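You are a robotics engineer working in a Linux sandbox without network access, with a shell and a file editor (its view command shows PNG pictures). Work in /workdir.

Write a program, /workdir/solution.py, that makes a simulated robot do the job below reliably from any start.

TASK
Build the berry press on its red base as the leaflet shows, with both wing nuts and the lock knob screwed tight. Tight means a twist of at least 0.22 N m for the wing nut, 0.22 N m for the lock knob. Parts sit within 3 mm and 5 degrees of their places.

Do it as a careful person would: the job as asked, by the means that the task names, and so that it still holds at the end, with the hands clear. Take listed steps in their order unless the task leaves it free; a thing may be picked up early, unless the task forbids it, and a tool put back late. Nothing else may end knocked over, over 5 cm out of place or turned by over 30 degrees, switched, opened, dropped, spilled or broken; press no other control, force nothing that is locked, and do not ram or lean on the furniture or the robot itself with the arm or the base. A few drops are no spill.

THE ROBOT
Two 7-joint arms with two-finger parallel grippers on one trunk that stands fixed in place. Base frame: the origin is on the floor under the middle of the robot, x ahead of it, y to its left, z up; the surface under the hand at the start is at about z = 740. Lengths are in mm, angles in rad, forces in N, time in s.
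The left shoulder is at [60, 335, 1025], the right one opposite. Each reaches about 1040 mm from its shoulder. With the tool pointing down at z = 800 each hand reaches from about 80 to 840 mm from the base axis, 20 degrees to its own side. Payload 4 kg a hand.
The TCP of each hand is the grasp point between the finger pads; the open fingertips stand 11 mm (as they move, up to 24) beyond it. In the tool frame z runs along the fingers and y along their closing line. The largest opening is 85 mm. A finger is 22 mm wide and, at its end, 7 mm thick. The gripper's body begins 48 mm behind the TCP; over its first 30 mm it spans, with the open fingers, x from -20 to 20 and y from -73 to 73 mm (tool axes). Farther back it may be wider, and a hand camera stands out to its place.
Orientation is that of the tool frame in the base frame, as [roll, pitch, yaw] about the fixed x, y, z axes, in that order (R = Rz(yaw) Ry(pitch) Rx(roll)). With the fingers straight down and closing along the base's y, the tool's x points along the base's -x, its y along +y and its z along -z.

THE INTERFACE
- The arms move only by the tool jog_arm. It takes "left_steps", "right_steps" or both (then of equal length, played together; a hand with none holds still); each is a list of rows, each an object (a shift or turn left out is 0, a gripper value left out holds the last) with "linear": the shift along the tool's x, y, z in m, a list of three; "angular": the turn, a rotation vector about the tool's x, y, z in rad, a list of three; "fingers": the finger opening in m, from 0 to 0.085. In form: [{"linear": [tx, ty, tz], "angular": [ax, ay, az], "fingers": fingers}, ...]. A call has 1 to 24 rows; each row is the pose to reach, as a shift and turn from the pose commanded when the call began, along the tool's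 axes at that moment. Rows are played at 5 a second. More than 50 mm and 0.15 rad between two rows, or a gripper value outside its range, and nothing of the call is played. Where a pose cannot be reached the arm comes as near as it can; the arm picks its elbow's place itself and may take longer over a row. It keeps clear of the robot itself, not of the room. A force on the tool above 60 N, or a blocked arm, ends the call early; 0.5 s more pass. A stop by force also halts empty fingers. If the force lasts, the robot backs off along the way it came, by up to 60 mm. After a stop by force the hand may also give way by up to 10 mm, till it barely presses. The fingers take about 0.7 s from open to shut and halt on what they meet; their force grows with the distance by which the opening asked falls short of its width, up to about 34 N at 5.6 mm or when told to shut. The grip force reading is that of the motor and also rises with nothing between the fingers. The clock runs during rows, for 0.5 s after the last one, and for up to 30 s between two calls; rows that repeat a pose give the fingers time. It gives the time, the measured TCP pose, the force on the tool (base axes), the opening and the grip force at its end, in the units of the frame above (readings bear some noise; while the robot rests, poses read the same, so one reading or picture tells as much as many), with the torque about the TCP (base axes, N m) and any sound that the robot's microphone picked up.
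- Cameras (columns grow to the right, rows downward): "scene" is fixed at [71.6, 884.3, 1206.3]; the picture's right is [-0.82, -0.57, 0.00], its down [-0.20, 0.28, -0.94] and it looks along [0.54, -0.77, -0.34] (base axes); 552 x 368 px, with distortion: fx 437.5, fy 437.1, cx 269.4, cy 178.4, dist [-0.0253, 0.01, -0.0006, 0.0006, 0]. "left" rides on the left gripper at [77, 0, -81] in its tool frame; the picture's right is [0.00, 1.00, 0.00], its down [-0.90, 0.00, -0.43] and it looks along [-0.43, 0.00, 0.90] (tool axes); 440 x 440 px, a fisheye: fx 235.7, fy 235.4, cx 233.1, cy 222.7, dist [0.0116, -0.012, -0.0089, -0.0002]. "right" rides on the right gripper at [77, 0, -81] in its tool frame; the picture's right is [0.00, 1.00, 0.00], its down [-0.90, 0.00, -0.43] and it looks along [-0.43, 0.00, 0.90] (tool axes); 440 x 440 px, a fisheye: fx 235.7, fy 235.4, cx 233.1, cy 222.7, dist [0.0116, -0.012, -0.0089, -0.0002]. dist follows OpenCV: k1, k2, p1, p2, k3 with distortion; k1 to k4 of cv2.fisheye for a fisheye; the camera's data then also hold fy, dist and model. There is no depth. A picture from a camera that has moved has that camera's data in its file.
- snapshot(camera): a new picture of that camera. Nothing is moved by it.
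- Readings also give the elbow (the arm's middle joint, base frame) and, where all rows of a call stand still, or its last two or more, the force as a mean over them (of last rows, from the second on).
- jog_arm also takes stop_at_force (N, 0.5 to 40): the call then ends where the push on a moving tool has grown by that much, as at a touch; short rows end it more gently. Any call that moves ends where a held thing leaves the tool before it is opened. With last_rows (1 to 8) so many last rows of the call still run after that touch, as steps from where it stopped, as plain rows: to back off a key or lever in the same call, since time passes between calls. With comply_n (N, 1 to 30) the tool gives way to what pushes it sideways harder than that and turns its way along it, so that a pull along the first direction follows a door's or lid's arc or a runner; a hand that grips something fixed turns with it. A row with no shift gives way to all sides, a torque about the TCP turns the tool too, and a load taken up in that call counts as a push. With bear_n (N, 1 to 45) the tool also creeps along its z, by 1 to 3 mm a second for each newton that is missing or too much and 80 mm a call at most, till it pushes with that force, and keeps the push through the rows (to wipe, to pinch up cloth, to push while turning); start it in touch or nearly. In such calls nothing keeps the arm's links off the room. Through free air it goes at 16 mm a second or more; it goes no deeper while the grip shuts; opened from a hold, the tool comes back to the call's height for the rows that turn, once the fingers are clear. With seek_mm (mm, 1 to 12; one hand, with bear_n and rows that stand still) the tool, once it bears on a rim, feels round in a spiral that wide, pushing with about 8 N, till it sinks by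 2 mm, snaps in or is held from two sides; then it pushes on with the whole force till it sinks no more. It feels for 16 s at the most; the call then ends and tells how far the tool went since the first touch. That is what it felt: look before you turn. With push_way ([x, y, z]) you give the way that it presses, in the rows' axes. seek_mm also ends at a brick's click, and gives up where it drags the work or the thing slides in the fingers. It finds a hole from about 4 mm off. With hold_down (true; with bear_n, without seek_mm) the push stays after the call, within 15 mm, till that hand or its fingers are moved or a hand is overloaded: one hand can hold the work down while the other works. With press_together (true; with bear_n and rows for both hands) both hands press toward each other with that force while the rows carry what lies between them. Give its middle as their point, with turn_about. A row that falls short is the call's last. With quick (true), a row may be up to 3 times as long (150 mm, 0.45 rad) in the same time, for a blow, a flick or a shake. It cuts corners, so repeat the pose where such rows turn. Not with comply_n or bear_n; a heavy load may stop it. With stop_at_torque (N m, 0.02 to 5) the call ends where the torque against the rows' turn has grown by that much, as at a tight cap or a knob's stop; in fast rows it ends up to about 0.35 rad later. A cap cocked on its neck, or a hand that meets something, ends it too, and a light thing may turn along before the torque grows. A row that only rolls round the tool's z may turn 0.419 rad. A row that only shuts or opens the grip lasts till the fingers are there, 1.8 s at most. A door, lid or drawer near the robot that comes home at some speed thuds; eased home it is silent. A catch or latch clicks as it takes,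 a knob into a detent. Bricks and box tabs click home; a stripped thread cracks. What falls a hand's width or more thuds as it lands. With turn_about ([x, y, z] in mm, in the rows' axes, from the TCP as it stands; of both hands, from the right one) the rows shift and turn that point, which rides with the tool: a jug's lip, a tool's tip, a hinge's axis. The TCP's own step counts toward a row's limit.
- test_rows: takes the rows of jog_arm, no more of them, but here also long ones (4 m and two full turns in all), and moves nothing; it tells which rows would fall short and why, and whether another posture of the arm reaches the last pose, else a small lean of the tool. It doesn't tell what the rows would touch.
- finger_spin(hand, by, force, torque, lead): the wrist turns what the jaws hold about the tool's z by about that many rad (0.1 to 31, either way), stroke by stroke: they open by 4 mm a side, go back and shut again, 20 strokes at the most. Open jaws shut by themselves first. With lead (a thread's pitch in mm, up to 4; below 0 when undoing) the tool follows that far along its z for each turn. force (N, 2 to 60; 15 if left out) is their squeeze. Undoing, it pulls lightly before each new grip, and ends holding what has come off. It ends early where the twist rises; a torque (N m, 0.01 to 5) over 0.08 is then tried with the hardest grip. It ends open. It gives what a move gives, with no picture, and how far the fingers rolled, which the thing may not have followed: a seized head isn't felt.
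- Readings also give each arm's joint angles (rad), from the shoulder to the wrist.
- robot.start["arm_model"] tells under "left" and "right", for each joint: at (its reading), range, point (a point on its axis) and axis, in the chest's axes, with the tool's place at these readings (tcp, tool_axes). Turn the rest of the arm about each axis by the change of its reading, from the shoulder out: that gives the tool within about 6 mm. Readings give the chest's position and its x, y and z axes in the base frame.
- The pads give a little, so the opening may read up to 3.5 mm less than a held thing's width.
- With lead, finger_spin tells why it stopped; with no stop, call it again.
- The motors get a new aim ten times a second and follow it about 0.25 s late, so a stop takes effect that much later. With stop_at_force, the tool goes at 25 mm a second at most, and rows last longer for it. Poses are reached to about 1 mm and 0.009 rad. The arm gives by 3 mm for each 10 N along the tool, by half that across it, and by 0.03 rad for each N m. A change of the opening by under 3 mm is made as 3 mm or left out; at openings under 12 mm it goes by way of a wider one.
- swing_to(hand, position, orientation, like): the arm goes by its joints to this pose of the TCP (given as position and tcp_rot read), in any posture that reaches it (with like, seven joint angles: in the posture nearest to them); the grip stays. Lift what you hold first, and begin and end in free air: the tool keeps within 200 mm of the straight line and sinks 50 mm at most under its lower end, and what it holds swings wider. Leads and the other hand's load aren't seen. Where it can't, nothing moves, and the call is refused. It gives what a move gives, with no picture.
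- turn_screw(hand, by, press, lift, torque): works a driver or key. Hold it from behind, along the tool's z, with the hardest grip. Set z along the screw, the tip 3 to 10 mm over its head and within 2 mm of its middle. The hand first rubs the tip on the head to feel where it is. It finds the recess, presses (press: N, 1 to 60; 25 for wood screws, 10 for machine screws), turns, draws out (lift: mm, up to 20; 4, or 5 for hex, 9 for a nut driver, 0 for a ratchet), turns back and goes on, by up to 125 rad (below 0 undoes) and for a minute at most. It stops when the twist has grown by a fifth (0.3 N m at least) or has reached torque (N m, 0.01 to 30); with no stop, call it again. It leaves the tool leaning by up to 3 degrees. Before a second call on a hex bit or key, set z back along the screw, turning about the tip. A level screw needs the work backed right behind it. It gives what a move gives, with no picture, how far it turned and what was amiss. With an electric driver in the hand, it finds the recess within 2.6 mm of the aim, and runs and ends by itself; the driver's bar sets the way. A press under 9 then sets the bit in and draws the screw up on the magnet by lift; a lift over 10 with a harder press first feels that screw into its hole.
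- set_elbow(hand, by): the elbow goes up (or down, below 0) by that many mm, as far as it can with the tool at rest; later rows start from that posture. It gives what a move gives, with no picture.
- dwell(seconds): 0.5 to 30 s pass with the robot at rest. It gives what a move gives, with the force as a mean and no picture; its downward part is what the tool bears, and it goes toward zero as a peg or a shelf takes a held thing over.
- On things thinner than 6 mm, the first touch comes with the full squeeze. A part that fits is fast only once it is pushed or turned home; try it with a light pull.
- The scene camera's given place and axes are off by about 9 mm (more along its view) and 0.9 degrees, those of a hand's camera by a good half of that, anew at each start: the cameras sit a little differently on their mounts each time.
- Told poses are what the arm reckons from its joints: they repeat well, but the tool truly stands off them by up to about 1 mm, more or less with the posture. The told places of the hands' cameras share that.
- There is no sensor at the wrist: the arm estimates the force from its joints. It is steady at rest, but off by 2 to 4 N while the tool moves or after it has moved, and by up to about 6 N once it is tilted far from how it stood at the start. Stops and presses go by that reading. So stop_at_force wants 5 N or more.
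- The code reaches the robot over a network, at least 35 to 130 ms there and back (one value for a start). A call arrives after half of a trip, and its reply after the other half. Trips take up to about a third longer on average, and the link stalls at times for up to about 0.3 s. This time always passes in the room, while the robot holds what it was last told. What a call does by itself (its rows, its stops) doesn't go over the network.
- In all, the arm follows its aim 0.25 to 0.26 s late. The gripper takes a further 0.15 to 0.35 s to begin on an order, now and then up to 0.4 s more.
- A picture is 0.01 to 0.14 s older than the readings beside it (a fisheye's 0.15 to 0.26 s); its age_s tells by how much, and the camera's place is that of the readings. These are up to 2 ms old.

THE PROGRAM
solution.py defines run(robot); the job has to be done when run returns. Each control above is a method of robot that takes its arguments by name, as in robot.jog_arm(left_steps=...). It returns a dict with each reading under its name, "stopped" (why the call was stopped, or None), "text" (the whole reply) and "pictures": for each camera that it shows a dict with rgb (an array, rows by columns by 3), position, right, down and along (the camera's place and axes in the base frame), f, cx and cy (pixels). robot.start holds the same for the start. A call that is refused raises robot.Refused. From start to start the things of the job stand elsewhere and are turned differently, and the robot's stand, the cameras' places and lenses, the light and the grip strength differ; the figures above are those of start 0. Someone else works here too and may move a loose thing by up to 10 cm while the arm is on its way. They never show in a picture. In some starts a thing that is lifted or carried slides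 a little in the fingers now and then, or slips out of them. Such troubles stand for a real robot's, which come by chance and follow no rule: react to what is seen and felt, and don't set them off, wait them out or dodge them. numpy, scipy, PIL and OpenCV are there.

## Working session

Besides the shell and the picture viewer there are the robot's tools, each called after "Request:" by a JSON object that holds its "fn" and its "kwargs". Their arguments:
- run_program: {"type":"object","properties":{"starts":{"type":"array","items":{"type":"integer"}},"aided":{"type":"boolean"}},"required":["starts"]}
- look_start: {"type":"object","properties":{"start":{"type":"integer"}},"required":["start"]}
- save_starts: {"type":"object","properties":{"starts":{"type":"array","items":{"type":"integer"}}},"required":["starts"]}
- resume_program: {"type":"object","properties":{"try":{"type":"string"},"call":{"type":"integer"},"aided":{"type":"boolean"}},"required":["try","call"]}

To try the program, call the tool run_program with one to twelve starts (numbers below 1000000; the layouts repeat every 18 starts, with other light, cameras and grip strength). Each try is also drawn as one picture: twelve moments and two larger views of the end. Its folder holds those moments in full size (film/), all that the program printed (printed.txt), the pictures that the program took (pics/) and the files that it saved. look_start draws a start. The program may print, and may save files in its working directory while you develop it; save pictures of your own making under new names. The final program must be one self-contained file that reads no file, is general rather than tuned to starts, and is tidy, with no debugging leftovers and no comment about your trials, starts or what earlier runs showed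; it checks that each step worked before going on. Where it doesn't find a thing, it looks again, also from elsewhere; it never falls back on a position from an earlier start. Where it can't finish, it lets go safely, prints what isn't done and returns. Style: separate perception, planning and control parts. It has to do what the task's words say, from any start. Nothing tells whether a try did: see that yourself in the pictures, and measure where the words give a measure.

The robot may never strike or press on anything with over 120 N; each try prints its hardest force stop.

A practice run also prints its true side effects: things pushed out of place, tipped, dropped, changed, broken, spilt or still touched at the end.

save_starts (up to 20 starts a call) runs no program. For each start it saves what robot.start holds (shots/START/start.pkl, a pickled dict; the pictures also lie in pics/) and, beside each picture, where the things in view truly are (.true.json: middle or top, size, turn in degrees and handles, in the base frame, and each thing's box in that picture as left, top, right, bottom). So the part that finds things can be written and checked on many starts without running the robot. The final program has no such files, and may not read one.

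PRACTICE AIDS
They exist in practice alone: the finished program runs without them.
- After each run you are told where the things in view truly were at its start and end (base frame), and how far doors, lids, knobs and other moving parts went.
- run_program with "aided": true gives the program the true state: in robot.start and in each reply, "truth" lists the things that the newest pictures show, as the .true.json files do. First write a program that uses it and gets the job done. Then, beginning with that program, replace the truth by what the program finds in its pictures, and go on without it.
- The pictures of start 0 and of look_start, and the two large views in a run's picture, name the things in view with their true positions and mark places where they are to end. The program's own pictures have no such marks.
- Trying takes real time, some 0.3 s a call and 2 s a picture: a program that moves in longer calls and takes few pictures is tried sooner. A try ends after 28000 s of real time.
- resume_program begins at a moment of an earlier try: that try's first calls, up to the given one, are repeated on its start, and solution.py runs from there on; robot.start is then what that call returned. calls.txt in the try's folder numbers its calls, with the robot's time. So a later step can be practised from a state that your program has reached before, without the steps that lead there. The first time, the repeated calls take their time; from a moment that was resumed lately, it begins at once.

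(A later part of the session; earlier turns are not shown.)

Request:
{"fn": "run_program", "kwargs": {"starts": [3018,3019,3020,3021,3022,3023,3027,3034,3036,3037,3039,3040], "aided": true}}

```text
start 3018: the program ran to its end; ended at 2003 s after 1131 calls; force stops 0; side effects: none; picture: runs/017_start3018/film.png
truly, at the start (base frame, mm): berry press base middle [705.0, 143.0, 849.0], turned 178.0 degrees; oak stave middle [526.0, 615.0, 746.0], turned 11.0 degrees; oak stave middle [491.0, 237.0, 746.0], turned 77.0 degrees; oak stave middle [638.0, 535.0, 746.0], turned -21.0 degrees; oak stave middle [672.0, 496.0, 752.0], turned -82.0 degrees; oak stave middle [849.0, 502.0, 746.0], turned 113.0 degrees; oak stave middle [712.0, 212.0, 746.0], turned 24.0 degrees; oak stave middle [780.0, 483.0, 751.0], turned -136.0 degrees; oak stave middle [819.0, 377.0, 751.0], turned 180.0 degrees; basket hoop middle [500.0, 375.0, 751.0], turned -85.0 degrees; sieve sleeve middle [496.0, 89.0, 802.0], turned 124.0 degrees; wooden plunger middle [765.0, -68.0, 804.0], turned -156.0 degrees; press crossbar middle [524.0, -295.0, 789.0], turned -95.0 degrees; press handle middle [594.0, -64.0, 749.0], turned -88.0 degrees; wing nut middle [587.0, -352.0, 749.0], turned 34.0 degrees; wing nut middle [517.0, -43.0, 749.0], turned 65.0 degrees
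truly, at the end (base frame, mm): berry press base middle [705.0, 143.0, 849.0], turned 178.0 degrees; oak stave middle [702.0, 74.0, 837.0], turned -92.0 degrees; oak stave middle [663.0, 93.0, 837.0], turned 43.0 degrees; oak stave middle [647.0, 133.0, 837.0], turned -2.0 degrees; oak stave middle [707.0, 188.0, 837.0], turned 88.0 degrees; oak stave middle [746.0, 170.0, 837.0], turned 43.0 degrees; oak stave middle [743.0, 89.0, 837.0], turned 133.0 degrees; oak stave middle [666.0, 173.0, 837.0], turned -48.0 degrees; basket hoop middle [704.0, 132.0, 886.0], turned 108.0 degrees; sieve sleeve middle [705.0, 131.0, 842.0], turned 158.0 degrees; wooden plunger middle [705.0, 132.0, 844.0], turned -128.0 degrees; press crossbar middle [705.0, 130.0, 963.0], turned -2.0 degrees; press handle middle [705.0, 130.0, 993.0], turned 178.0 degrees; wing nut middle [598.0, 136.0, 958.0], turned 129.0 degrees; wing nut middle [810.0, 127.0, 958.0], turned -5.0 degrees; lock knob middle [705.0, 130.0, 1017.0], turned -41.0 degrees
SLIP | something is in way at stave | grasp of stave failed | plunger did not come up | turns 6.2 | turns 6.2 | SLIP | turns 6.6 | 2002s

start 3019: the program ran to its end; ended at 1959 s after 1114 calls; force stops 0; side effects: none; picture: runs/017_start3019/film.png
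truly, at the start (base frame, mm): berry press base middle [613.0, -30.0, 849.0], turned -90.0 degrees; oak stave middle [483.0, 439.0, 746.0], turned -105.0 degrees; oak stave middle [752.0, 14.0, 746.0], turned -157.0 degrees; oak stave middle [688.0, 133.0, 746.0], turned 177.0 degrees; oak stave middle [806.0, 124.0, 746.0], turned -58.0 degrees; oak stave middle [501.0, 391.0, 746.0], turned -176.0 degrees; oak stave middle [663.0, 456.0, 746.0], turned -140.0 degrees; oak stave middle [441.0, 318.0, 746.0], turned -12.0 degrees; oak stave middle [414.0, 237.0, 746.0], turned -153.0 degrees; basket hoop middle [533.0, 188.0, 751.0], turned -93.0 degrees; sieve sleeve middle [701.0, -301.0, 802.0], turned -142.0 degrees; wooden plunger middle [768.0, -458.0, 804.0], turned -84.0 degrees; press crossbar middle [442.0, -103.0, 789.0], turned -97.0 degrees; press handle middle [767.0, -138.0, 749.0], turned 83.0 degrees; wing nut middle [610.0, -477.0, 749.0], turned -161.0 degrees; wing nut middle [542.0, -195.0, 749.0], turned -92.0 degrees
truly, at the end (base frame, mm): berry press base middle [613.0, -30.0, 849.0], turned -90.0 degrees; oak stave middle [665.0, 10.0, 837.0], turned -135.0 degrees; oak stave middle [625.0, 27.0, 837.0], turned -90.0 degrees; oak stave middle [585.0, -70.0, 837.0], turned -135.0 degrees; oak stave middle [584.0, 11.0, 837.0], turned -45.0 degrees; oak stave middle [568.0, -30.0, 837.0], turned 0.0 degrees; oak stave middle [625.0, -87.0, 837.0], turned 90.0 degrees; basket hoop middle [625.0, -29.0, 886.0], turned 117.0 degrees; sieve sleeve middle [625.0, -30.0, 842.0], turned -165.0 degrees; wooden plunger middle [625.0, -29.0, 844.0], turned -50.0 degrees; press crossbar middle [624.0, -29.0, 963.0], turned 90.0 degrees; press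 handle middle [624.0, -29.0, 993.0], turned 90.0 degrees; wing nut middle [625.0, 76.0, 958.0], turned 7.0 degrees; wing nut middle [625.0, -136.0, 958.0], turned -19.0 degrees; lock knob middle [624.0, -29.0, 1017.0], turned -7.0 degrees; crossbar rest middle [475.0, -320.0, 753.0], turned -90.0 degrees
stave did not come up | grasp of stave failed | SLIP | turns 6.3 | turns 6.3 | turns 6.6 | 1959s

start 3020: the program ran to its end; ended at 3386 s after 1812 calls; force stops 0; side effects: bp bar on the floor; picture: runs/017_start3020/film.png
truly, at the start (base frame, mm): berry press base middle [627.0, -90.0, 849.0], turned -89.0 degrees; oak stave middle [464.0, 443.0, 746.0], turned -12.0 degrees; oak stave middle [586.0, 381.0, 746.0], turned -151.0 degrees; oak stave middle [718.0, 322.0, 746.0], turned -165.0 degrees; oak stave middle [473.0, -59.0, 746.0], turned 80.0 degrees; oak stave middle [816.0, 148.0, 746.0], turned 169.0 degrees; oak stave middle [556.0, 83.0, 746.0], turned 90.0 degrees; oak stave middle [840.0, 294.0, 746.0], turned -47.0 degrees; oak stave middle [671.0, 67.0, 746.0], turned 123.0 degrees; basket hoop middle [529.0, 199.0, 751.0], turned 172.0 degrees; sieve sleeve middle [713.0, -286.0, 802.0], turned -17.0 degrees; wooden plunger middle [782.0, -432.0, 804.0], turned 33.0 degrees; press crossbar middle [384.0, -271.0, 755.0], turned 93.0 degrees; press handle middle [663.0, -566.0, 749.0], turned 22.0 degrees; wing nut middle [786.0, -96.0, 749.0], turned -71.0 degrees; wing nut middle [659.0, -397.0, 749.0], turned -175.0 degrees
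truly, at the end (base frame, mm): berry press base middle [627.0, -90.0, 849.0], turned -89.0 degrees; oak stave middle [582.0, -90.0, 837.0], turned 1.0 degrees; oak stave middle [598.0, -50.0, 837.0], turned -44.0 degrees; oak stave middle [638.0, -32.0, 837.0], turned 91.0 degrees; basket hoop middle [639.0, -90.0, 886.0], turned 140.0 degrees; sieve sleeve middle [638.0, -90.0, 842.0], turned -48.0 degrees; press crossbar middle [252.0, -274.0, 15.0], turned 89.0 degrees; press handle middle [663.0, -566.0, 749.0], turned 22.0 degrees; wing nut middle [493.0, -527.0, 749.0], turned 120.0 degrees; wing nut middle [659.0, -397.0, 749.0], turned -175.0 degrees; lock knob middle [662.0, 341.0, 754.0], turned -124.0 degrees
STUCK a crossbar could not be fitted
grasp of hoop failed | grasp of crossbar failed | grasp of crossbar failed | grasp of crossbar failed | grasp of crossbar failed | grasp of crossbar failed | grasp of crossbar failed | grasp of crossbar failed | grasp of crossbar failed | grasp of crossbar failed | grasp of crossbar failed | grasp of crossbar failed | grasp of crossbar failed | crossbar is not where it was | 3386s

start 3021: the program ran to its end; ended at 1817 s after 1027 calls; force stops 0; side effects: none; picture: runs/017_start3021/film.png
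truly, at the start (base frame, mm): berry press base middle [613.0, 20.0, 849.0], turned -90.0 degrees; oak stave middle [711.0, 462.0, 746.0], turned 139.0 degrees; oak stave middle [804.0, 191.0, 746.0], turned -74.0 degrees; oak stave middle [556.0, 41.0, 746.0], turned -15.0 degrees; oak stave middle [647.0, 165.0, 746.0], turned 114.0 degrees; oak stave middle [496.0, 378.0, 746.0], turned 14.0 degrees; oak stave middle [603.0, 420.0, 746.0], turned 30.0 degrees; oak stave middle [419.0, 138.0, 746.0], turned 172.0 degrees; oak stave middle [729.0, 182.0, 797.0], turned -162.0 degrees; basket hoop middle [520.0, 270.0, 751.0], turned -90.0 degrees; sieve sleeve middle [893.0, -283.0, 802.0], turned -77.0 degrees; wooden plunger middle [704.0, -441.0, 804.0], turned 69.0 degrees; press crossbar middle [496.0, -387.0, 794.0], turned -76.0 degrees; press handle middle [714.0, -205.0, 749.0], turned 127.0 degrees; wing nut middle [777.0, 68.0, 749.0], turned 49.0 degrees; wing nut middle [627.0, -315.0, 749.0], turned -54.0 degrees
truly, at the end (base frame, mm): berry press base middle [614.0, 20.0, 849.0], turned -90.0 degrees; oak stave middle [585.0, 60.0, 837.0], turned -45.0 degrees; oak stave middle [682.0, 20.0, 837.0], turned -180.0 degrees; oak stave middle [625.0, -37.0, 837.0], turned 90.0 degrees; oak stave middle [585.0, -20.0, 837.0], turned 45.0 degrees; oak stave middle [625.0, 77.0, 837.0], turned -90.0 degrees; oak stave middle [568.0, 20.0, 837.0], turned 0.0 degrees; oak stave middle [665.0, -20.0, 837.0], turned -45.0 degrees; oak stave middle [665.0, 60.0, 837.0], turned -135.0 degrees; basket hoop middle [624.0, 20.0, 886.0], turned -30.0 degrees; sieve sleeve middle [625.0, 21.0, 842.0], turned -30.0 degrees; wooden plunger middle [625.0,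 21.0, 844.0], turned 113.0 degrees; press crossbar middle [625.0, 21.0, 963.0], turned 90.0 degrees; press handle middle [625.0, 21.0, 993.0], turned -88.0 degrees; wing nut middle [625.0, -86.0, 958.0], turned 78.0 degrees; wing nut middle [625.0, 126.0, 958.0], turned 31.0 degrees
turns 6.3 | turns 6.3 | turns 6.6 | 1817s

start 3022: the program ran to its end; ended at 1905 s after 1121 calls; force stops 0; side effects: bp rest tipped; bp rest on the floor; picture: runs/017_start3022/film.png
truly, at the start (base frame, mm): berry press base middle [482.0, 465.0, 849.0], turned -104.0 degrees; oak stave middle [550.0, 803.0, 746.0], turned -166.0 degrees; oak stave middle [465.0, 924.0, 746.0], turned -24.0 degrees; oak stave middle [547.0, 644.0, 746.0], turned 96.0 degrees; oak stave middle [324.0, 933.0, 746.0], turned 99.0 degrees; oak stave middle [207.0, 831.0, 746.0], turned 143.0 degrees; oak stave middle [223.0, 517.0, 746.0], turned -173.0 degrees; oak stave middle [312.0, 609.0, 746.0], turned -103.0 degrees; oak stave middle [610.0, 661.0, 746.0], turned 146.0 degrees; basket hoop middle [110.0, 730.0, 751.0], turned 136.0 degrees; sieve sleeve middle [741.0, 384.0, 802.0], turned -30.0 degrees; wooden plunger middle [949.0, 391.0, 804.0], turned -65.0 degrees; press crossbar middle [654.0, 196.0, 792.0], turned 142.0 degrees; press handle middle [694.0, 286.0, 749.0], turned -61.0 degrees; wing nut middle [865.0, 129.0, 749.0], turned 147.0 degrees; wing nut middle [815.0, 218.0, 749.0], turned 64.0 degrees
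truly, at the end (base frame, mm): berry press base middle [482.0, 465.0, 849.0], turned -104.0 degrees; oak stave middle [444.0, 433.0, 837.0], turned -149.0 degrees; oak stave middle [507.0, 518.0, 837.0], turned 76.0 degrees; oak stave middle [464.0, 511.0, 837.0], turned -59.0 degrees; oak stave middle [480.0, 407.0, 837.0], turned 76.0 degrees; oak stave middle [542.0, 492.0, 837.0], turned 31.0 degrees; oak stave middle [523.0, 414.0, 837.0], turned 121.0 degrees; oak stave middle [438.0, 476.0, 837.0], turned -15.0 degrees; oak stave middle [549.0, 449.0, 837.0], turned -14.0 degrees; basket hoop middle [493.0, 463.0, 886.0], turned 167.0 degrees; sieve sleeve middle [493.0, 463.0, 842.0], turned 18.0 degrees; wooden plunger middle [493.0, 462.0, 844.0], turned -135.0 degrees; press crossbar middle [493.0, 463.0, 963.0], turned 76.0 degrees; press handle middle [493.0, 463.0, 993.0], turned 76.0 degrees; wing nut middle [468.0, 360.0, 958.0], turned -156.0 degrees; wing nut middle [519.0, 565.0, 958.0], turned 27.0 degrees
SLIP | stave did not come up | turns 6.2 | turns 6.2 | turns 6.9 | 1905s

start 3023: the program ran to its end; ended at 1622 s after 961 calls; force stops 0; side effects: none; picture: runs/017_start3023/film.png
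truly, at the start (base frame, mm): berry press base middle [528.0, -10.0, 849.0], turned -88.0 degrees; oak stave middle [809.0, 150.0, 746.0], turned 69.0 degrees; oak stave middle [699.0, 14.0, 746.0], turned -74.0 degrees; oak stave middle [500.0, 437.0, 746.0], turned 107.0 degrees; oak stave middle [848.0, 373.0, 746.0], turned 80.0 degrees; oak stave middle [689.0, 18.0, 758.0], turned -82.0 degrees; oak stave middle [676.0, 137.0, 746.0], turned -145.0 degrees; oak stave middle [567.0, 337.0, 746.0], turned -110.0 degrees; oak stave middle [648.0, 372.0, 753.0], turned -94.0 degrees; basket hoop middle [501.0, 213.0, 751.0], turned -95.0 degrees; sieve sleeve middle [755.0, -197.0, 802.0], turned 30.0 degrees; wooden plunger middle [775.0, -469.0, 804.0], turned 22.0 degrees; press crossbar middle [521.0, -314.0, 789.0], turned 13.0 degrees; press handle middle [799.0, 4.0, 749.0], turned -100.0 degrees; wing nut middle [750.0, -372.0, 749.0], turned 99.0 degrees; wing nut middle [542.0, -551.0, 749.0], turned 90.0 degrees
truly, at the end (base frame, mm): berry press base middle [528.0, -10.0, 849.0], turned -88.0 degrees; oak stave middle [498.0, 29.0, 837.0], turned -43.0 degrees; oak stave middle [537.0, 47.0, 837.0], turned -88.0 degrees; oak stave middle [541.0, -67.0, 837.0], turned 92.0 degrees; oak stave middle [500.0, -52.0, 837.0], turned 47.0 degrees; oak stave middle [596.0, -8.0, 837.0], turned 2.0 degrees; oak stave middle [578.0, 32.0, 837.0], turned 47.0 degrees; oak stave middle [581.0, -49.0, 837.0], turned 137.0 degrees; oak stave middle [482.0, -12.0, 837.0], turned 2.0 degrees; basket hoop middle [539.0, -10.0, 886.0], turned -108.0 degrees; sieve sleeve middle [538.0, -10.0, 842.0], turned 50.0 degrees; wooden plunger middle [540.0, -10.0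, 844.0], turned 60.0 degrees; press crossbar middle [540.0, -9.0, 963.0], turned -88.0 degrees; press handle middle [540.0, -9.0, 993.0], turned -87.0 degrees; wing nut middle [543.0, -116.0, 958.0], turned 136.0 degrees; wing nut middle [535.0, 96.0, 958.0], turned 88.0 degrees
turns 6.2 | turns 6.2 | turns 6.6 | 1622s

start 3027: the program ran to its end; ended at 1808 s after 1044 calls; force stops 0; side effects: none; picture: runs/017_start3027/film.png
truly, at the start (base frame, mm): berry press base middle [613.0, -30.0, 849.0], turned -90.0 degrees; oak stave middle [604.0, 462.0, 746.0], turned 118.0 degrees; oak stave middle [490.0, 353.0, 746.0], turned 74.0 degrees; oak stave middle [439.0, 43.0, 746.0], turned 108.0 degrees; oak stave middle [850.0, 302.0, 746.0], turned 160.0 degrees; oak stave middle [754.0, 46.0, 746.0], turned -139.0 degrees; oak stave middle [659.0, 135.0, 751.0], turned 90.0 degrees; oak stave middle [740.0, -47.0, 746.0], turned -126.0 degrees; oak stave middle [487.0, -27.0, 746.0], turned 141.0 degrees; basket hoop middle [507.0, 198.0, 751.0], turned 90.0 degrees; sieve sleeve middle [869.0, -280.0, 802.0], turned -156.0 degrees; wooden plunger middle [720.0, -406.0, 804.0], turned -106.0 degrees; press crossbar middle [493.0, -312.0, 799.0], turned -88.0 degrees; press handle middle [582.0, -241.0, 749.0], turned -90.0 degrees; wing nut middle [700.0, -237.0, 749.0], turned -33.0 degrees; wing nut middle [640.0, -314.0, 749.0], turned -31.0 degrees
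truly, at the end (base frame, mm): berry press base middle [613.0, -30.0, 849.0], turned -90.0 degrees; oak stave middle [585.0, -70.0, 837.0], turned 45.0 degrees; oak stave middle [625.0, 26.0, 837.0], turned -90.0 degrees; oak stave middle [625.0, -87.0, 837.0], turned 90.0 degrees; oak stave middle [584.0, 10.0, 837.0], turned 135.0 degrees; oak stave middle [568.0, -30.0, 837.0], turned 0.0 degrees; basket hoop middle [624.0, -30.0, 886.0], turned 75.0 degrees; sieve sleeve middle [625.0, -30.0, 842.0], turned -111.0 degrees; wooden plunger middle [625.0, -30.0, 844.0], turned -65.0 degrees; press crossbar middle [625.0, -31.0, 963.0], turned -90.0 degrees; press handle middle [625.0, -31.0, 993.0], turned -91.0 degrees; wing nut middle [625.0, -136.0, 958.0], turned 38.0 degrees; wing nut middle [625.0, 76.0, 958.0], turned 61.0 degrees; lock knob middle [625.0, -31.0, 1017.0], turned -28.0 degrees
halted on way (None) | turns 6.2 | turns 6.2 | turns 6.6 | 1808s

start 3034: the program ran to its end; ended at 1989 s after 1199 calls; force stops 0; side effects: none; picture: runs/017_start3034/film.png
truly, at the start (base frame, mm): berry press base middle [429.0, -514.0, 849.0], turned -43.0 degrees; oak stave middle [880.0, -241.0, 797.0], turned 127.0 degrees; oak stave middle [774.0, -272.0, 751.0], turned -70.0 degrees; oak stave middle [680.0, -91.0, 746.0], turned -29.0 degrees; oak stave middle [798.0, -506.0, 746.0], turned 103.0 degrees; oak stave middle [604.0, -348.0, 746.0], turned -96.0 degrees; oak stave middle [466.0, -332.0, 746.0], turned -29.0 degrees; oak stave middle [646.0, -563.0, 746.0], turned 93.0 degrees; oak stave middle [907.0, -383.0, 746.0], turned -127.0 degrees; basket hoop middle [577.0, -253.0, 751.0], turned 57.0 degrees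; sieve sleeve middle [365.0, -716.0, 802.0], turned -157.0 degrees; wooden plunger middle [383.0, -903.0, 804.0], turned -144.0 degrees; press crossbar middle [125.0, -777.0, 755.0], turned -153.0 degrees; press handle middle [562.0, -673.0, 749.0], turned -171.0 degrees; wing nut middle [465.0, -810.0, 749.0], turned -63.0 degrees; wing nut middle [193.0, -893.0, 749.0], turned 169.0 degrees
truly, at the end (base frame, mm): berry press base middle [429.0, -515.0, 849.0], turned -43.0 degrees; oak stave middle [478.0, -545.0, 837.0], turned 137.0 degrees; oak stave middle [494.0, -504.0, 837.0], turned -178.0 degrees; oak stave middle [439.0, -563.0, 837.0], turned 92.0 degrees; oak stave middle [476.0, -464.0, 837.0], turned -133.0 degrees; oak stave middle [380.0, -508.0, 837.0], turned 2.0 degrees; oak stave middle [398.0, -548.0, 837.0], turned 47.0 degrees; oak stave middle [435.0, -449.0, 837.0], turned -88.0 degrees; oak stave middle [395.0, -467.0, 837.0], turned -43.0 degrees; basket hoop middle [437.0, -506.0, 886.0], turned -46.0 degrees; sieve sleeve middle [436.0, -507.0, 842.0], turned -161.0 degrees; wooden plunger middle [437.0, -506.0, 844.0], turned -118.0 degrees; press crossbar middle [437.0, -507.0, 963.0], turned -43.0 degrees; press handle middle [437.0, -507.0, 993.0], turned -44.0 degrees; wing nut middle [359.0, -434.0, 958.0], turned -28.0 degrees; wing nut middle [514.0, -579.0, 958.0], turned 94.0 degrees
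grasp of crossbar failed | grasp of crossbar failed | grasp of crossbar failed | grasp of crossbar failed | grasp of crossbar failed | turns 6.2 | turns 6.2 | handle did not come up | handle is not seated | turns 7.4 | 1989s

start 3036: the program ran to its end; ended at 1905 s after 1108 calls; force stops 0; side effects: none; picture: runs/017_start3036/film.png
truly, at the start (base frame, mm): berry press base middle [705.0, 143.0, 849.0], turned 178.0 degrees; oak stave middle [526.0, 615.0, 746.0], turned 11.0 degrees; oak stave middle [491.0, 237.0, 746.0], turned 77.0 degrees; oak stave middle [638.0, 535.0, 746.0], turned -21.0 degrees; oak stave middle [672.0, 496.0, 752.0], turned -82.0 degrees; oak stave middle [849.0, 502.0, 746.0], turned 113.0 degrees; oak stave middle [711.0, 213.0, 746.0], turned 24.0 degrees; oak stave middle [780.0, 484.0, 751.0], turned -136.0 degrees; oak stave middle [819.0, 378.0, 751.0], turned 180.0 degrees; basket hoop middle [500.0, 375.0, 751.0], turned -85.0 degrees; sieve sleeve middle [496.0, 89.0, 802.0], turned 124.0 degrees; wooden plunger middle [765.0, -68.0, 804.0], turned -156.0 degrees; press crossbar middle [524.0, -295.0, 789.0], turned -95.0 degrees; press handle middle [594.0, -63.0, 749.0], turned -88.0 degrees; wing nut middle [588.0, -352.0, 749.0], turned 34.0 degrees; wing nut middle [517.0, -43.0, 749.0], turned 65.0 degrees
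truly, at the end (base frame, mm): berry press base middle [706.0, 144.0, 849.0], turned 177.0 degrees; oak stave middle [668.0, 175.0, 837.0], turned -48.0 degrees; oak stave middle [664.0, 94.0, 837.0], turned 42.0 degrees; oak stave middle [649.0, 136.0, 837.0], turned -3.0 degrees; oak stave middle [748.0, 170.0, 837.0], turned 42.0 degrees; oak stave middle [762.0, 129.0, 837.0], turned 177.0 degrees; oak stave middle [744.0, 90.0, 837.0], turned 132.0 degrees; oak stave middle [703.0, 76.0, 837.0], turned -93.0 degrees; oak stave middle [709.0, 189.0, 837.0], turned -93.0 degrees; basket hoop middle [706.0, 133.0, 886.0], turned 137.0 degrees; sieve sleeve middle [705.0, 132.0, 842.0], turned 153.0 degrees; wooden plunger middle [706.0, 131.0, 844.0], turned -130.0 degrees; press crossbar middle [705.0, 132.0, 963.0], turned -3.0 degrees; press handle middle [704.0, 132.0, 993.0], turned -3.0 degrees; wing nut middle [600.0, 138.0, 958.0], turned 133.0 degrees; wing nut middle [812.0, 126.0, 958.0], turned -74.0 degrees
something is in way at sleeve | turns 6.9 | turns 6.2 | turns 6.9 | 1905s

start 3037: the program ran to its end; ended at 1748 s after 1038 calls; force stops 0; side effects: none; picture: runs/017_start3037/film.png
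truly, at the start (base frame, mm): berry press base middle [613.0, -30.0, 849.0], turned -90.0 degrees; oak stave middle [483.0, 439.0, 746.0], turned -105.0 degrees; oak stave middle [752.0, 14.0, 746.0], turned -157.0 degrees; oak stave middle [688.0, 132.0, 746.0], turned 177.0 degrees; oak stave middle [806.0, 124.0, 746.0], turned -58.0 degrees; oak stave middle [501.0, 391.0, 746.0], turned -176.0 degrees; oak stave middle [664.0, 456.0, 746.0], turned -140.0 degrees; oak stave middle [441.0, 318.0, 746.0], turned -12.0 degrees; oak stave middle [414.0, 237.0, 746.0], turned -153.0 degrees; basket hoop middle [533.0, 188.0, 751.0], turned -93.0 degrees; sieve sleeve middle [700.0, -302.0, 802.0], turned -142.0 degrees; wooden plunger middle [768.0, -458.0, 804.0], turned -84.0 degrees; press crossbar middle [442.0, -103.0, 789.0], turned -97.0 degrees; press handle middle [767.0, -138.0, 749.0], turned 83.0 degrees; wing nut middle [610.0, -477.0, 749.0], turned -161.0 degrees; wing nut middle [542.0, -195.0, 749.0], turned -92.0 degrees
truly, at the end (base frame, mm): berry press base middle [613.0, -30.0, 849.0], turned -90.0 degrees; oak stave middle [625.0, 27.0, 837.0], turned -90.0 degrees; oak stave middle [585.0, -71.0, 837.0], turned 45.0 degrees; oak stave middle [585.0, 10.0, 837.0], turned -45.0 degrees; oak stave middle [568.0, -30.0, 837.0], turned 0.0 degrees; oak stave middle [625.0, -87.0, 837.0], turned 90.0 degrees; basket hoop middle [625.0, -30.0, 886.0], turned 41.0 degrees; sieve sleeve middle [624.0, -30.0, 842.0], turned -135.0 degrees; wooden plunger middle [625.0, -31.0, 844.0], turned -51.0 degrees; press crossbar middle [625.0, -30.0, 963.0], turned 90.0 degrees; press handle middle [625.0, -30.0, 993.0], turned 90.0 degrees; wing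 nut middle [625.0, 76.0, 958.0], turned 67.0 degrees; wing nut middle [625.0, -136.0, 958.0], turned 40.0 degrees; lock knob middle [625.0, -30.0, 1017.0], turned 0.0 degrees; crossbar rest middle [475.0, -320.0, 753.0], turned -90.0 degrees
grasp of stave failed | turns 6.2 | turns 6.2 | turns 6.6 | 1748s

start 3039: the program ran to its end; ended at 1867 s after 904 calls; force stops 0; side effects: none; picture: runs/017_start3039/film.png
truly, at the start (base frame, mm): berry press base middle [614.0, 20.0, 849.0], turned -90.0 degrees; oak stave middle [711.0, 462.0, 746.0], turned 139.0 degrees; oak stave middle [804.0, 191.0, 746.0], turned -74.0 degrees; oak stave middle [556.0, 41.0, 746.0], turned -15.0 degrees; oak stave middle [647.0, 165.0, 746.0], turned 113.0 degrees; oak stave middle [496.0, 378.0, 746.0], turned 14.0 degrees; oak stave middle [603.0, 420.0, 746.0], turned 30.0 degrees; oak stave middle [419.0, 138.0, 746.0], turned 172.0 degrees; oak stave middle [729.0, 182.0, 797.0], turned -163.0 degrees; basket hoop middle [520.0, 270.0, 751.0], turned -90.0 degrees; sieve sleeve middle [893.0, -284.0, 802.0], turned -77.0 degrees; wooden plunger middle [703.0, -441.0, 804.0], turned 69.0 degrees; press crossbar middle [495.0, -387.0, 794.0], turned -76.0 degrees; press handle middle [714.0, -206.0, 749.0], turned 127.0 degrees; wing nut middle [777.0, 68.0, 749.0], turned 49.0 degrees; wing nut middle [627.0, -315.0, 749.0], turned -54.0 degrees
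truly, at the end (base frame, mm): berry press base middle [614.0, 20.0, 849.0], turned -90.0 degrees; oak stave middle [585.0, 60.0, 837.0], turned -45.0 degrees; oak stave middle [682.0, 20.0, 837.0], turned 180.0 degrees; oak stave middle [624.0, -53.0, 845.0], turned 90.0 degrees; oak stave middle [585.0, -20.0, 837.0], turned 45.0 degrees; oak stave middle [625.0, 77.0, 837.0], turned -90.0 degrees; oak stave middle [568.0, 20.0, 837.0], turned 0.0 degrees; oak stave middle [665.0, -20.0, 837.0], turned -45.0 degrees; oak stave middle [666.0, 60.0, 837.0], turned -135.0 degrees; basket hoop middle [520.0, 270.0, 751.0], turned -90.0 degrees; sieve sleeve middle [893.0, -284.0, 802.0], turned -77.0 degrees; wooden plunger middle [703.0, -441.0, 804.0], turned 69.0 degrees; press crossbar middle [495.0, -387.0, 794.0], turned -76.0 degrees; press handle middle [714.0, -206.0, 749.0], turned 127.0 degrees; wing nut middle [777.0, 68.0, 749.0], turned 49.0 degrees; wing nut middle [627.0, -315.0, 749.0], turned -54.0 degrees
STUCK a stave is nowhere to be seen
stave is not seated | 1867s

start 3040: the program ran to its end; ended at 2062 s after 1213 calls; force stops 0; side effects: bp rest on the floor; picture: runs/017_start3040/film.png
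truly, at the start (base frame, mm): berry press base middle [482.0, 465.0, 849.0], turned -104.0 degrees; oak stave middle [550.0, 803.0, 746.0], turned -166.0 degrees; oak stave middle [465.0, 924.0, 746.0], turned -24.0 degrees; oak stave middle [547.0, 644.0, 746.0], turned 96.0 degrees; oak stave middle [324.0, 933.0, 746.0], turned 99.0 degrees; oak stave middle [207.0, 831.0, 746.0], turned 143.0 degrees; oak stave middle [223.0, 517.0, 746.0], turned -173.0 degrees; oak stave middle [312.0, 609.0, 746.0], turned -103.0 degrees; oak stave middle [610.0, 661.0, 746.0], turned 146.0 degrees; basket hoop middle [110.0, 730.0, 751.0], turned 136.0 degrees; sieve sleeve middle [741.0, 384.0, 802.0], turned -30.0 degrees; wooden plunger middle [949.0, 391.0, 804.0], turned -65.0 degrees; press crossbar middle [654.0, 196.0, 792.0], turned 142.0 degrees; press handle middle [694.0, 286.0, 749.0], turned -61.0 degrees; wing nut middle [865.0, 129.0, 749.0], turned 147.0 degrees; wing nut middle [815.0, 218.0, 749.0], turned 64.0 degrees
truly, at the end (base frame, mm): berry press base middle [482.0, 465.0, 849.0], turned -104.0 degrees; oak stave middle [438.0, 476.0, 837.0], turned -14.0 degrees; oak stave middle [445.0, 433.0, 837.0], turned 31.0 degrees; oak stave middle [464.0, 511.0, 837.0], turned -59.0 degrees; oak stave middle [523.0, 414.0, 837.0], turned 121.0 degrees; oak stave middle [549.0, 449.0, 837.0], turned -14.0 degrees; oak stave middle [542.0, 492.0, 837.0], turned 31.0 degrees; oak stave middle [480.0, 407.0, 837.0], turned 76.0 degrees; oak stave middle [507.0, 517.0, 837.0], turned -104.0 degrees; basket hoop middle [494.0, 464.0, 886.0], turned 78.0 degrees; sieve sleeve middle [494.0, 462.0, 842.0], turned -3.0 degrees; wooden plunger middle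 [493.0, 462.0, 844.0], turned -138.0 degrees; press crossbar middle [494.0, 462.0, 963.0], turned -104.0 degrees; press handle middle [494.0, 463.0, 993.0], turned 76.0 degrees; wing nut middle [468.0, 360.0, 958.0], turned 158.0 degrees; wing nut middle [519.0, 565.0, 958.0], turned -32.0 degrees
stave did not come up | SLIP | turns 6.3 | turns 6.2 | SLIP | turns 6.6 | 2061s
```

```bash
cd /workdir; cat dev/lg.sh dev/cl.sh; grep -n -E "crossbar|MISHAP|SHOVE|SEARCH" runs/017_start3020/log.txt | cut -c1-220 | head -60
```

```text
#!/bin/bash
# lg.sh run from to : compact log
awk -v a=${2:-0} -v b=${3:-99999} '{n=substr($1,2)+0; if(n>=a&&n<=b) print}' /workdir/runs/$1/log.txt | sed -E 's/ +/ /g; s/\[ /[/g; s/ \]/]/g; s/^\[([0-9]+) [0-9]+s\]/\1/; s/support/su/; s/shown/sh/; s/est-true/e-t/; s/\.( |\])/\1/g' | cut -c1-170
#!/bin/bash
awk -v a=${2:-0} -v b=${3:-99999} '{n=$1+0; if(n>=a&&n<=b) print}' /workdir/runs/$1/calls.log | sed -E "s/ +/ /g; s/\[ /[/g; s/ \]/]/g; s/jog_arm //; s/'//g; s/stop_at_//; s/\.( |\])/\1/g" | grep -v snapshot | cut -c1-${4:-170}
114:[454 697s] MISHAP the grasp of the hoop failed
115:[456 699s] SEARCH NEAR [528.2 198.5 751.5]
144:[558 846s] FETCH crossbar at [ 384.1 -270.3  755. ] left tilt 15 w 14 cost 4.4 direct True moves 2 [0. 0. 3.]
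146:[570 870s] MISHAP the grasp of the crossbar failed
147:[572 873s] SEARCH NEAR [ 384.2 -271.6  755. ]
149:[581 887s] FETCH crossbar at [ 383.7 -272.   755. ] left tilt 15 w 14 cost 3.8 direct True moves 2 [0. 0. 3.]
151:[591 902s] MISHAP the grasp of the crossbar failed
152:[593 905s] SEARCH NEAR [ 383.2 -272.   755. ]
154:[602 919s] FETCH crossbar at [ 383.6 -272.3  755. ] left tilt 15 w 14 cost 6.8 direct True moves 2 [0. 0. 3.]
156:[613 940s] MISHAP the grasp of the crossbar failed
157:[615 943s] SEARCH NEAR [ 383.7 -271.7  755. ]
159:[624 958s] FETCH crossbar at [ 383.7 -272.5  755. ] left tilt 15 w 14 cost 6.8 direct True moves 2 [0. 0. 3.]
161:[634 974s] MISHAP the grasp of the crossbar failed
162:[636 977s] SEARCH NEAR [ 383.3 -272.2  755. ]
164:[645 991s] FETCH crossbar at [ 383.6 -272.9  755. ] left tilt 0 w 14 cost 9.0 direct True moves 2 [0. 0. 3.]
166:[656 1011s] MISHAP the grasp of the crossbar failed
167:[658 1014s] SEARCH NEAR [ 383.7 -272.5  755. ]
169:[667 1028s] FETCH crossbar at [ 383.4 -272.5  755. ] left tilt 0 w 14 cost 9.1 direct True moves 2 [0. 0. 3.]
171:[677 1044s] MISHAP the grasp of the crossbar failed
172:[679 1046s] SEARCH NEAR [ 383.3 -272.2  755. ]
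174:[688 1061s] FETCH crossbar at [ 382.8 -272.3  755. ] left tilt 15 w 14 cost 11.8 direct True moves 2 [0. 0. 3.]
176:[699 1083s] MISHAP the grasp of the crossbar failed
177:[701 1085s] SEARCH NEAR [ 383.  -271.6  755. ]
179:[710 1099s] FETCH crossbar at [ 382.9 -272.6  755. ] left tilt 15 w 14 cost 11.8 direct True moves 2 [0. 0. 3.]
181:[720 1115s] MISHAP the grasp of the crossbar failed
182:[722 1118s] SEARCH NEAR [ 382.2 -272.2  755. ]
184:[731 1132s] FETCH crossbar at [ 382.6 -272.   755. ] left tilt 0 w 14 cost 13.9 direct True moves 2 [0. 0. 3.]
186:[742 1152s] MISHAP the grasp of the crossbar failed
187:[744 1155s] SEARCH NEAR [ 382.7 -271.5  755. ]
189:[753 1170s] FETCH crossbar at [ 382.5 -272.1  755. ] left tilt 0 w 14 cost 14.1 direct True moves 2 [0. 0. 3.]
191:[763 1185s] MISHAP the grasp of the crossbar failed
192:[765 1188s] SEARCH NEAR [ 382.3 -271.9  755. ]
194:[774 1202s] FETCH crossbar at [ 382.4 -272.   755. ] left tilt 15 w 14 cost 16.8 direct True moves 2 [0. 0. 3.]
196:[784 1217s] MISHAP the grasp of the crossbar failed
197:[786 1220s] SEARCH NEAR [ 382.1 -272.   755. ]
199:[795 1235s] FETCH crossbar at [ 382.5 -272.4  755. ] left tilt 15 w 14 cost 16.8 direct True moves 2 [0. 0. 3.]
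201:[806 1257s] MISHAP the grasp of the crossbar failed
202:[808 1260s] SEARCH NEAR [ 382.9 -272.1  755. ]
204:[817 1273s] SHOVE crossbar at [ 382.6 -272.2  755. ] left tilt 20 slide [-68.   0.   0.] to [ 322.6 -272.2  755. ]
206:[828 1297s] SEARCH NEAR [ 322.6 -272.2  755. ]
207:[838 1314s]  missing {'crossbar': 1}
208:[838 1314s] SEARCH EVERYWHERE crossbar
210:[869 1359s] SEARCH NEAR [ 684.6 -616.6  829.9]
211:[879 1386s]  missing {'crossbar': 1}
212:[879 1386s] SEARCH EVERYWHERE crossbar
213:[911 1440s]  missing {'crossbar': 1}
214:[911 1440s] SEARCH NEAR [627.1 -89.5 849. ]
215:[921 1476s]  missing {'crossbar': 1}
216:[921 1476s] SEARCH NEAR [705.8 189.4 755.8]
217:[932 1507s]  missing {'crossbar': 1}
218:[932 1507s] SEARCH EVERYWHERE crossbar
220:[963 1554s] SEARCH NEAR [ 687.  -646.   809.7]
221:[973 1588s]  missing {'crossbar': 1}
222:[973 1588s] SEARCH EVERYWHERE crossbar
223:[1005 1642s]  missing {'crossbar': 1}
224:[1005 1642s] SEARCH NEAR [627.1 -89.5 849. ]
225:[1015 1676s]  missing {'crossbar': 1}
226:[1015 1676s] SEARCH NEAR [705.8 189.4 755.8]
227:[1026 1708s]  missing {'crossbar': 1}
228:[1026 1708s] SEARCH EVERYWHERE crossbar
```

```bash
cd /workdir; for s in 3022 3040 3034; do echo == $s; grep -n -A3 -E "FETCH crossbar|SHOVE crossbar" runs/017_start$s/log.txt | cut -c1-220 | head -50; done
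```

```text
== 3022
144:[572 878s] FETCH crossbar at [653.8 195.3 792.7] left tilt 9 w 10 cost 6.8 direct True moves 2 [ -49.7 -120.1    3. ]
145-[576 885s]  confirm moved 0.9 turn 0.3 est-true [-0.4 -0.2  1.4] tilt 32/33 yaw -38/142
146-[587 902s]  in hand support 0.63 shown 0.88 moved [0.7 0.2 3.4] turn [ 0.   0.7 -0.4] est-true [0.1 0.9 1.3] tilt 33/33 yaw -38/142
147-[592 916s]  in hand support 0.65 shown 0.88 moved [-0.1  0.   0.2] turn [ 0.1 -0.3  0.2] est-true [ 0.  -0.3  1.1] tilt 0/0 yaw -104/76
== 3040
144:[560 850s] FETCH crossbar at [654.3 195.6 791.7] left tilt 34 w 10 cost 7.2 direct True moves 2 [   0. -130.    3.]
145-[564 858s]  confirm moved 0.6 turn 0.2 est-true [ 0.3 -0.3  0.3] tilt 32/33 yaw 142/142
146-[575 876s]  in hand support 0.70 shown 0.56 moved [-0.6 -0.1  2.1] turn [-0.5  0.7 -0.4] est-true [ 0.2  0.6 -0.2] tilt 33/32 yaw 142/142
147-[579 884s]  in hand support 0.73 shown 0.57 moved [ 0.1  0.  -0.1] turn [0.1 0.1 0.1] est-true [ 0.1 -0.4 -0.3] tilt 0/1 yaw -104/-104
== 3034
135:[523 772s] FETCH crossbar at [ 124.6 -777.2  755. ] right tilt 15 w 14 cost 3.8 direct True moves 2 [0. 0. 3.]
136-[527 778s]  confirm moved 0.3 turn 0.0 est-true [-0.3 -0.5 -0. ] tilt 90/90 yaw 27/-153
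137-[533 786s] MISHAP the grasp of the crossbar failed
138-[535 789s] SEARCH NEAR [ 124.7 -777.5  755. ]
--
140:[545 804s] FETCH crossbar at [ 124.7 -777.8  755. ] right tilt 15 w 14 cost 4.0 direct True moves 2 [0. 0. 3.]
141-[549 810s]  confirm moved 1.1 turn 0.1 est-true [ 0.8 -0.9 -0. ] tilt 90/90 yaw 27/-153
142-[555 819s] MISHAP the grasp of the crossbar failed
143-[557 822s] SEARCH NEAR [ 125.8 -777.9  755. ]
--
145:[567 837s] FETCH crossbar at [ 125.8 -777.7  755. ] right tilt 15 w 14 cost 6.8 direct True moves 2 [0. 0. 3.]
146-[571 846s]  confirm moved 1.7 turn 0.1 est-true [-0.8 -0.3 -0. ] tilt 90/90 yaw 27/-153
147-[577 854s] MISHAP the grasp of the crossbar failed
148-[579 857s] SEARCH NEAR [ 124.2 -777.3  755. ]
--
150:[589 871s] FETCH crossbar at [ 124.3 -777.9  755. ] right tilt 15 w 14 cost 7.0 direct True moves 2 [0. 0. 3.]
151-[593 878s]  confirm moved 1.5 turn 0.1 est-true [ 0.7 -1.3 -0. ] tilt 90/90 yaw 27/-153
152-[599 886s] MISHAP the grasp of the crossbar failed
153-[601 888s] SEARCH NEAR [ 125.7 -778.3  755. ]
--
155:[610 902s] FETCH crossbar at [ 124.4 -777.9  755. ] right tilt 0 w 14 cost 8.8 direct True moves 2 [0. 0. 3.]
156-[614 909s]  confirm moved 0.5 turn 0.0 est-true [-1.1  0.3 -0. ] tilt 90/90 yaw 27/-153
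157-[620 917s] MISHAP the grasp of the crossbar failed
158-[622 920s] SEARCH NEAR [ 123.9 -777.7  755. ]
--
160:[631 932s] FETCH crossbar at [ 123.6 -777.8  755. ] right tilt 0 w 14 cost 9.0 direct True moves 2 [0. 0. 3.]
161-[635 939s]  confirm moved 0.8 turn 0.0 est-true [ 0.4  0.2 -0. ] tilt 90/90 yaw 27/-153
162-[645 951s]  in hand support 0.57 shown 0.86 moved [0.6 0.7 0.1] turn [-0.   0.3 -0.1] est-true [ 0.8 -0.9 -0.5] tilt 90/90 yaw -153/-153
163-[653 966s]  in hand support 0.59 shown 0.82 moved [ 1.5 -0.2 -0.1] turn [ 0.1 -0.3  0.1] est-true [-0.4  0.9  1.9] tilt 0/0 yaw -43/-43
```

```bash
cd /workdir; dev/cl.sh 017_start3020 558 572; echo; dev/cl.sh 017_start3034 527 535;  dev/cl.sh 017_start3034 635 645; grep -n "def crossbar_grasps" -A32 src/d_planning.py
```

```text
558 846.2 dwell {seconds: 0.5} 
559 850.9 r 15 p[192 -546.1 1094.8] F[-3.7 -1.6 -0.8] M[0.31, -0.59, -0.08] w47.1/0.1 q7 0.883 
560 855.3 l 15 p[573.1 196.7 1013.2] F[0.5 -0.4 1.7] M[-0.17, 0.13, 0.03] w30.7/0.0 q7 1.279 
561 859.8 l 15 p[361.2 -274.5 843.1] F[0.3 0.3 1.2] M[-0.14, 0.15, 0.02] w30.7/0.0 q7 1.576 
562 860.9 dwell {seconds: 0.5} 
564 862.1 dwell {seconds: 0.5} 
565 863.1 l 1 p[366.8 -272 812.5] F[0.5 0.2 0.7] M[-0.21, 0.05, -0.11] w30.7/0.1 q7 1.571 
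566 865.2 {force: 12} l 1 p[376.7 -271.5 776] F[-1 -1 1.5] M[-0.01, -0.06, 0.21] w30.7/0.1 q7 1.557 
567 866.4 {force: 12} l 3 p[377.9 -272.2 770.7] F[-0.2 0.4 2.4] M[-0.18, -0.01, 0.01] w30.7/0.1 q7 1.557 
568 867.8 l 2 p[377.8 -272.3 770.4] F[-0.3 0.7 2.3] M[-0.36, -0.02, -0.07] w23.6/31.3 q7 1.557 
569 868.8 l 2 p[377.7 -272.3 770.4] F[-0.5 0.8 2.3] M[-0.37, 0.0, -0.08] w23.6/31.9 q7 1.557 
570 870.2 l 2 p[377.6 -272.2 770.5] F[0.4 0.4 1.8] M[-0.26, 0.16, 0.01] w31.9/0.0 q7 1.546 
571 871.6 {force: 20} l 3 p[372 -272.9 789.5] F[0.2 -0.3 -0.1] M[-0.33, -0.14, -0.16] w31.9/0.1 q7 1.552 
572 872.6 l 2 p[360.5 -273.6 832.6] F[0.4 0.9 2] M[-0.29, 0.18, 0.07] w31.9/0.0 q7 1.569 

527 777.8 dwell {seconds: 0.5} 
528 778.6 r 1 p[133.4 -794.7 817.3] F[1 -1.4 -1.3] M[-0.03, 0.26, -0.05] w32.4/0.1 q7 0.15 
529 780.8 {force: 12} r 1 p[128.4 -784.8 779.9] F[1.1 -0.2 2.1] M[-0.17, 0.2, 0.14] w32.4/0.0 q7 0.143 
530 782.0 {force: 12} r 3 p[128.5 -783.8 773.4] F[1.1 -0.8 -0.7] M[-0.02, 0.21, 0.18] w32.4/0.1 q7 0.136 
531 783.6 r 2 p[128.5 -783.5 773.7] F[2 0.2 -0.5] M[-0.03, 0.32, 0.28] w23.5/20.1 q7 0.129 
532 784.6 r 2 p[128.6 -783.5 773.7] F[2 0.3 -0.6] M[-0.03, 0.34, 0.27] w23.5/19.7 q7 0.129 
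533 786.0 r 2 p[128.5 -783.5 773.7] F[2.2 -0.5 -0.8] M[-0.03, 0.35, 0.29] w32.1/0.0 q7 0.129 
534 787.6 {force: 20} r 3 p[131.1 -788.1 793.6] F[2.2 0.1 -1.7] M[0.0, 0.29, 0.05] w32.1/0.2 q7 0.136 
535 788.6 r 2 p[136.1 -798.4 837.2] F[2.2 0.4 -0.5] M[-0.2, 0.29, 0.17] w32.1/0.0 q7 0.157 
635 939.1 dwell {seconds: 0.5} 
636 940.7 r 1 p[125.7 -780.4 820] F[0.7 1.4 -0.1] M[-0.24, 0.18, 0.06] w32.4/0.0 q7 -2.129 
637 942.9 {force: 12} r 1 p[124.7 -778.7 780.8] F[-0.9 1.3 -0.4] M[-0.13, -0.14, 0.01] w32.4/0.1 q7 -2.068 
638 944.1 {force: 12} r 3 p[125.8 -780.1 774.5] F[-1.8 -1.5 0.6] M[0.15, -0.26, 0.07] w32.4/0.0 q7 -2.063 
639 945.5 r 2 p[125.5 -780.3 774.6] F[-1.8 -0.7 0.4] M[-0.15, -0.01, 0.09] w13.5/19.9 q7 -2.061 
640 946.5 r 2 p[125.6 -780.2 774.6] F[-2.1 -0.8 0.7] M[-0.17, -0.07, 0.15] w13.5/20.0 q7 -2.063 
641 948.0 {force: 25} r 4 p[126.6 -780.9 789.9] F[-0.4 0.3 -6.1] M[-0.22, 0.01, -0.1] w13.5/19.8 q7 -2.091 
642 949.0 r 2 p[124.6 -779.5 837.4] F[0.2 0.7 -5.6] M[-0.25, -0.27, 0.0] w13.5/20.1 q7 -2.15 
643 950.1 dwell {seconds: 0.5} 
645 951.3 dwell {seconds: 0.5} 
```

```bash
cd /workdir; grep -n "^def \|^class \|^    def " src/d_planning.py; cat dev/d1.py dev/d2.py
```

```text
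16:def skew(v):
20:def zyz_angles(R):
27:class Chain:
30:    def __init__(self, start, side):
40:    def forward(self, postures):
52:    def stretch(self, tools):
55:    def postures(self, tools):
77:    def slack(self, postures):
81:    def elbows(self, postures):
85:    def nearer(self, posture, tool, share=1.0):
92:    def arc(self, vias, start, goal):
101:    def track(self, posture, tools):
112:    def arm_balls(self, postures):
124:def gripper_balls(width):
140:class Grasps:
143:    def __init__(self, poses, widths, openings, costs):
146:    def drawn_back(self, by):
149:    def only(self, rows):
153:def pinches(kind, spots, closing, ahead, width, tilts, depths, plays=(12,), wanted_area=120, cost=0.0):
172:def in_sight(points, width):
178:def grasps_of(kind):
180:    def upright(rows, tilt_cost):
224:def turns_of(kind):
229:class Seat:
233:    def __init__(self, on, height, entry, releases, clear=None):
237:    def places(self, seats, costs):
249:def seats_of(kind, carrier):
259:class Twist:
264:    def __init__(self, sink, centre, opening, depths, rolls, window, fork):
268:    def turned(self, tool, centre, angle):
271:    def rehearsal(self, tool, centre):
282:def pushed(thing, contact, way, runs):
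295:class Ways:
298:    def __init__(self, **columns):
301:    def __len__(self):
304:    def __bool__(self):
307:    def __getitem__(self, rows):
310:    def cheapest_first(self):
314:class Room:
317:    def __init__(self, table, arms):
322:    def parking(self, chain):
330:    def without(self, *things):
333:    def gap(self, points, radii, skip=(), cap=8.0):
346:    def hand_gap(self, tools, widths, skip=(), cap=8.0):
354:    def arm_gap(self, arm, postures, tools, parked=False):
366:    def reachable(self, arm, tools, detours=()):
391:    def ways(self, kind, places, costs, grasps, *demands, **more):
403:    def free(self, ways, rise, arms, skip=(), slide=np.zeros(3), margin=1.0):
422:    def way_out(self, thing):
434:    def spots(self, kind, near, drop=0):
455:    def best_pick(self, thing, places, costs, rise):
478:    def covered(self, thing, poses):
483:    def wriggle(self, thing, tool, width):
511:    def best_pull(self, thing):
526:    def grasp_costs(self, thing, poses, slide=np.zeros(3)):
538:    def hemmed_in(self, thing, base):
549:    def awkward(self, thing, T):
558:    def shoves(self, thing):
578:    def best_shove(self, thing):
591:    def behind(self, thing, contact, way, opening):
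608:    def best_twist(self, thing, centre, twist):
627:    def lack(self, arm, tools, height):
632:    def hoisted(self, arm, tools, height):
639:    def vias(self, arm, posture, height, fold, tuck):
649:    def risk(self, arm, path, width):
663:    def arm_is_free(self, arm, postures, tools):
667:    def follows(self, arm, posture, tools):
672:    def route(self, arm, goal, posture, onward, width):
700:    def swing_price(self, arm, vias, goal, width):
704:    def detours(self, arm, posture):
717:    def way_to_the_open(self, arm, width):
728:    def best_jog(self, arm, lines, posture, onward, width):
740:    def vantage(self, arms, eyes, aims, costs, width=85):
756:    def overhead(self, arms, eye):
762:    def viewpoint(self, arms, target, distance, used, skip=(), width=85):
from lk import *
import sys
run=sys.argv[1]; a,b=int(sys.argv[2]),int(sys.argv[3]); at=np.array(eval(sys.argv[4]),float)
st=state(run,a); vs=pics(run,a,b,st)
vs=nearest_views(vs,at,6); ims=[]
for v in vs:
    p=v.project(at).astype(int); im=cv2.copyMakeBorder(v.rgb[...,::-1],70,70,70,70,0)[p[1]:p[1]+140,p[0]:p[0]+140]
    ims.append(label(cv2.resize(im,None,fx=2.5,fy=2.5,interpolation=cv2.INTER_CUBIC),v.n))
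sheet(ims,3,sys.argv[5] if len(sys.argv)>5 else 'a')
# truth of a kind over time, from the true.json files
from lk import *
import sys
run,kind=sys.argv[1:3]; d=glob.glob(f'/workdir/runs/{run}')[0]; last=None
for L in looks(run):
    for t in L['truth']:
        if kind in t['name']:
            k=(t['name'],tuple(np.round(t['centre'],-0)),t['tilt'],round(t['yaw']))
            if last is None or norm(np.array(k[1])-last[1])>2 or k[0]!=last[0] and 0: print(L['call'],k,t.get('size')); last=k
```

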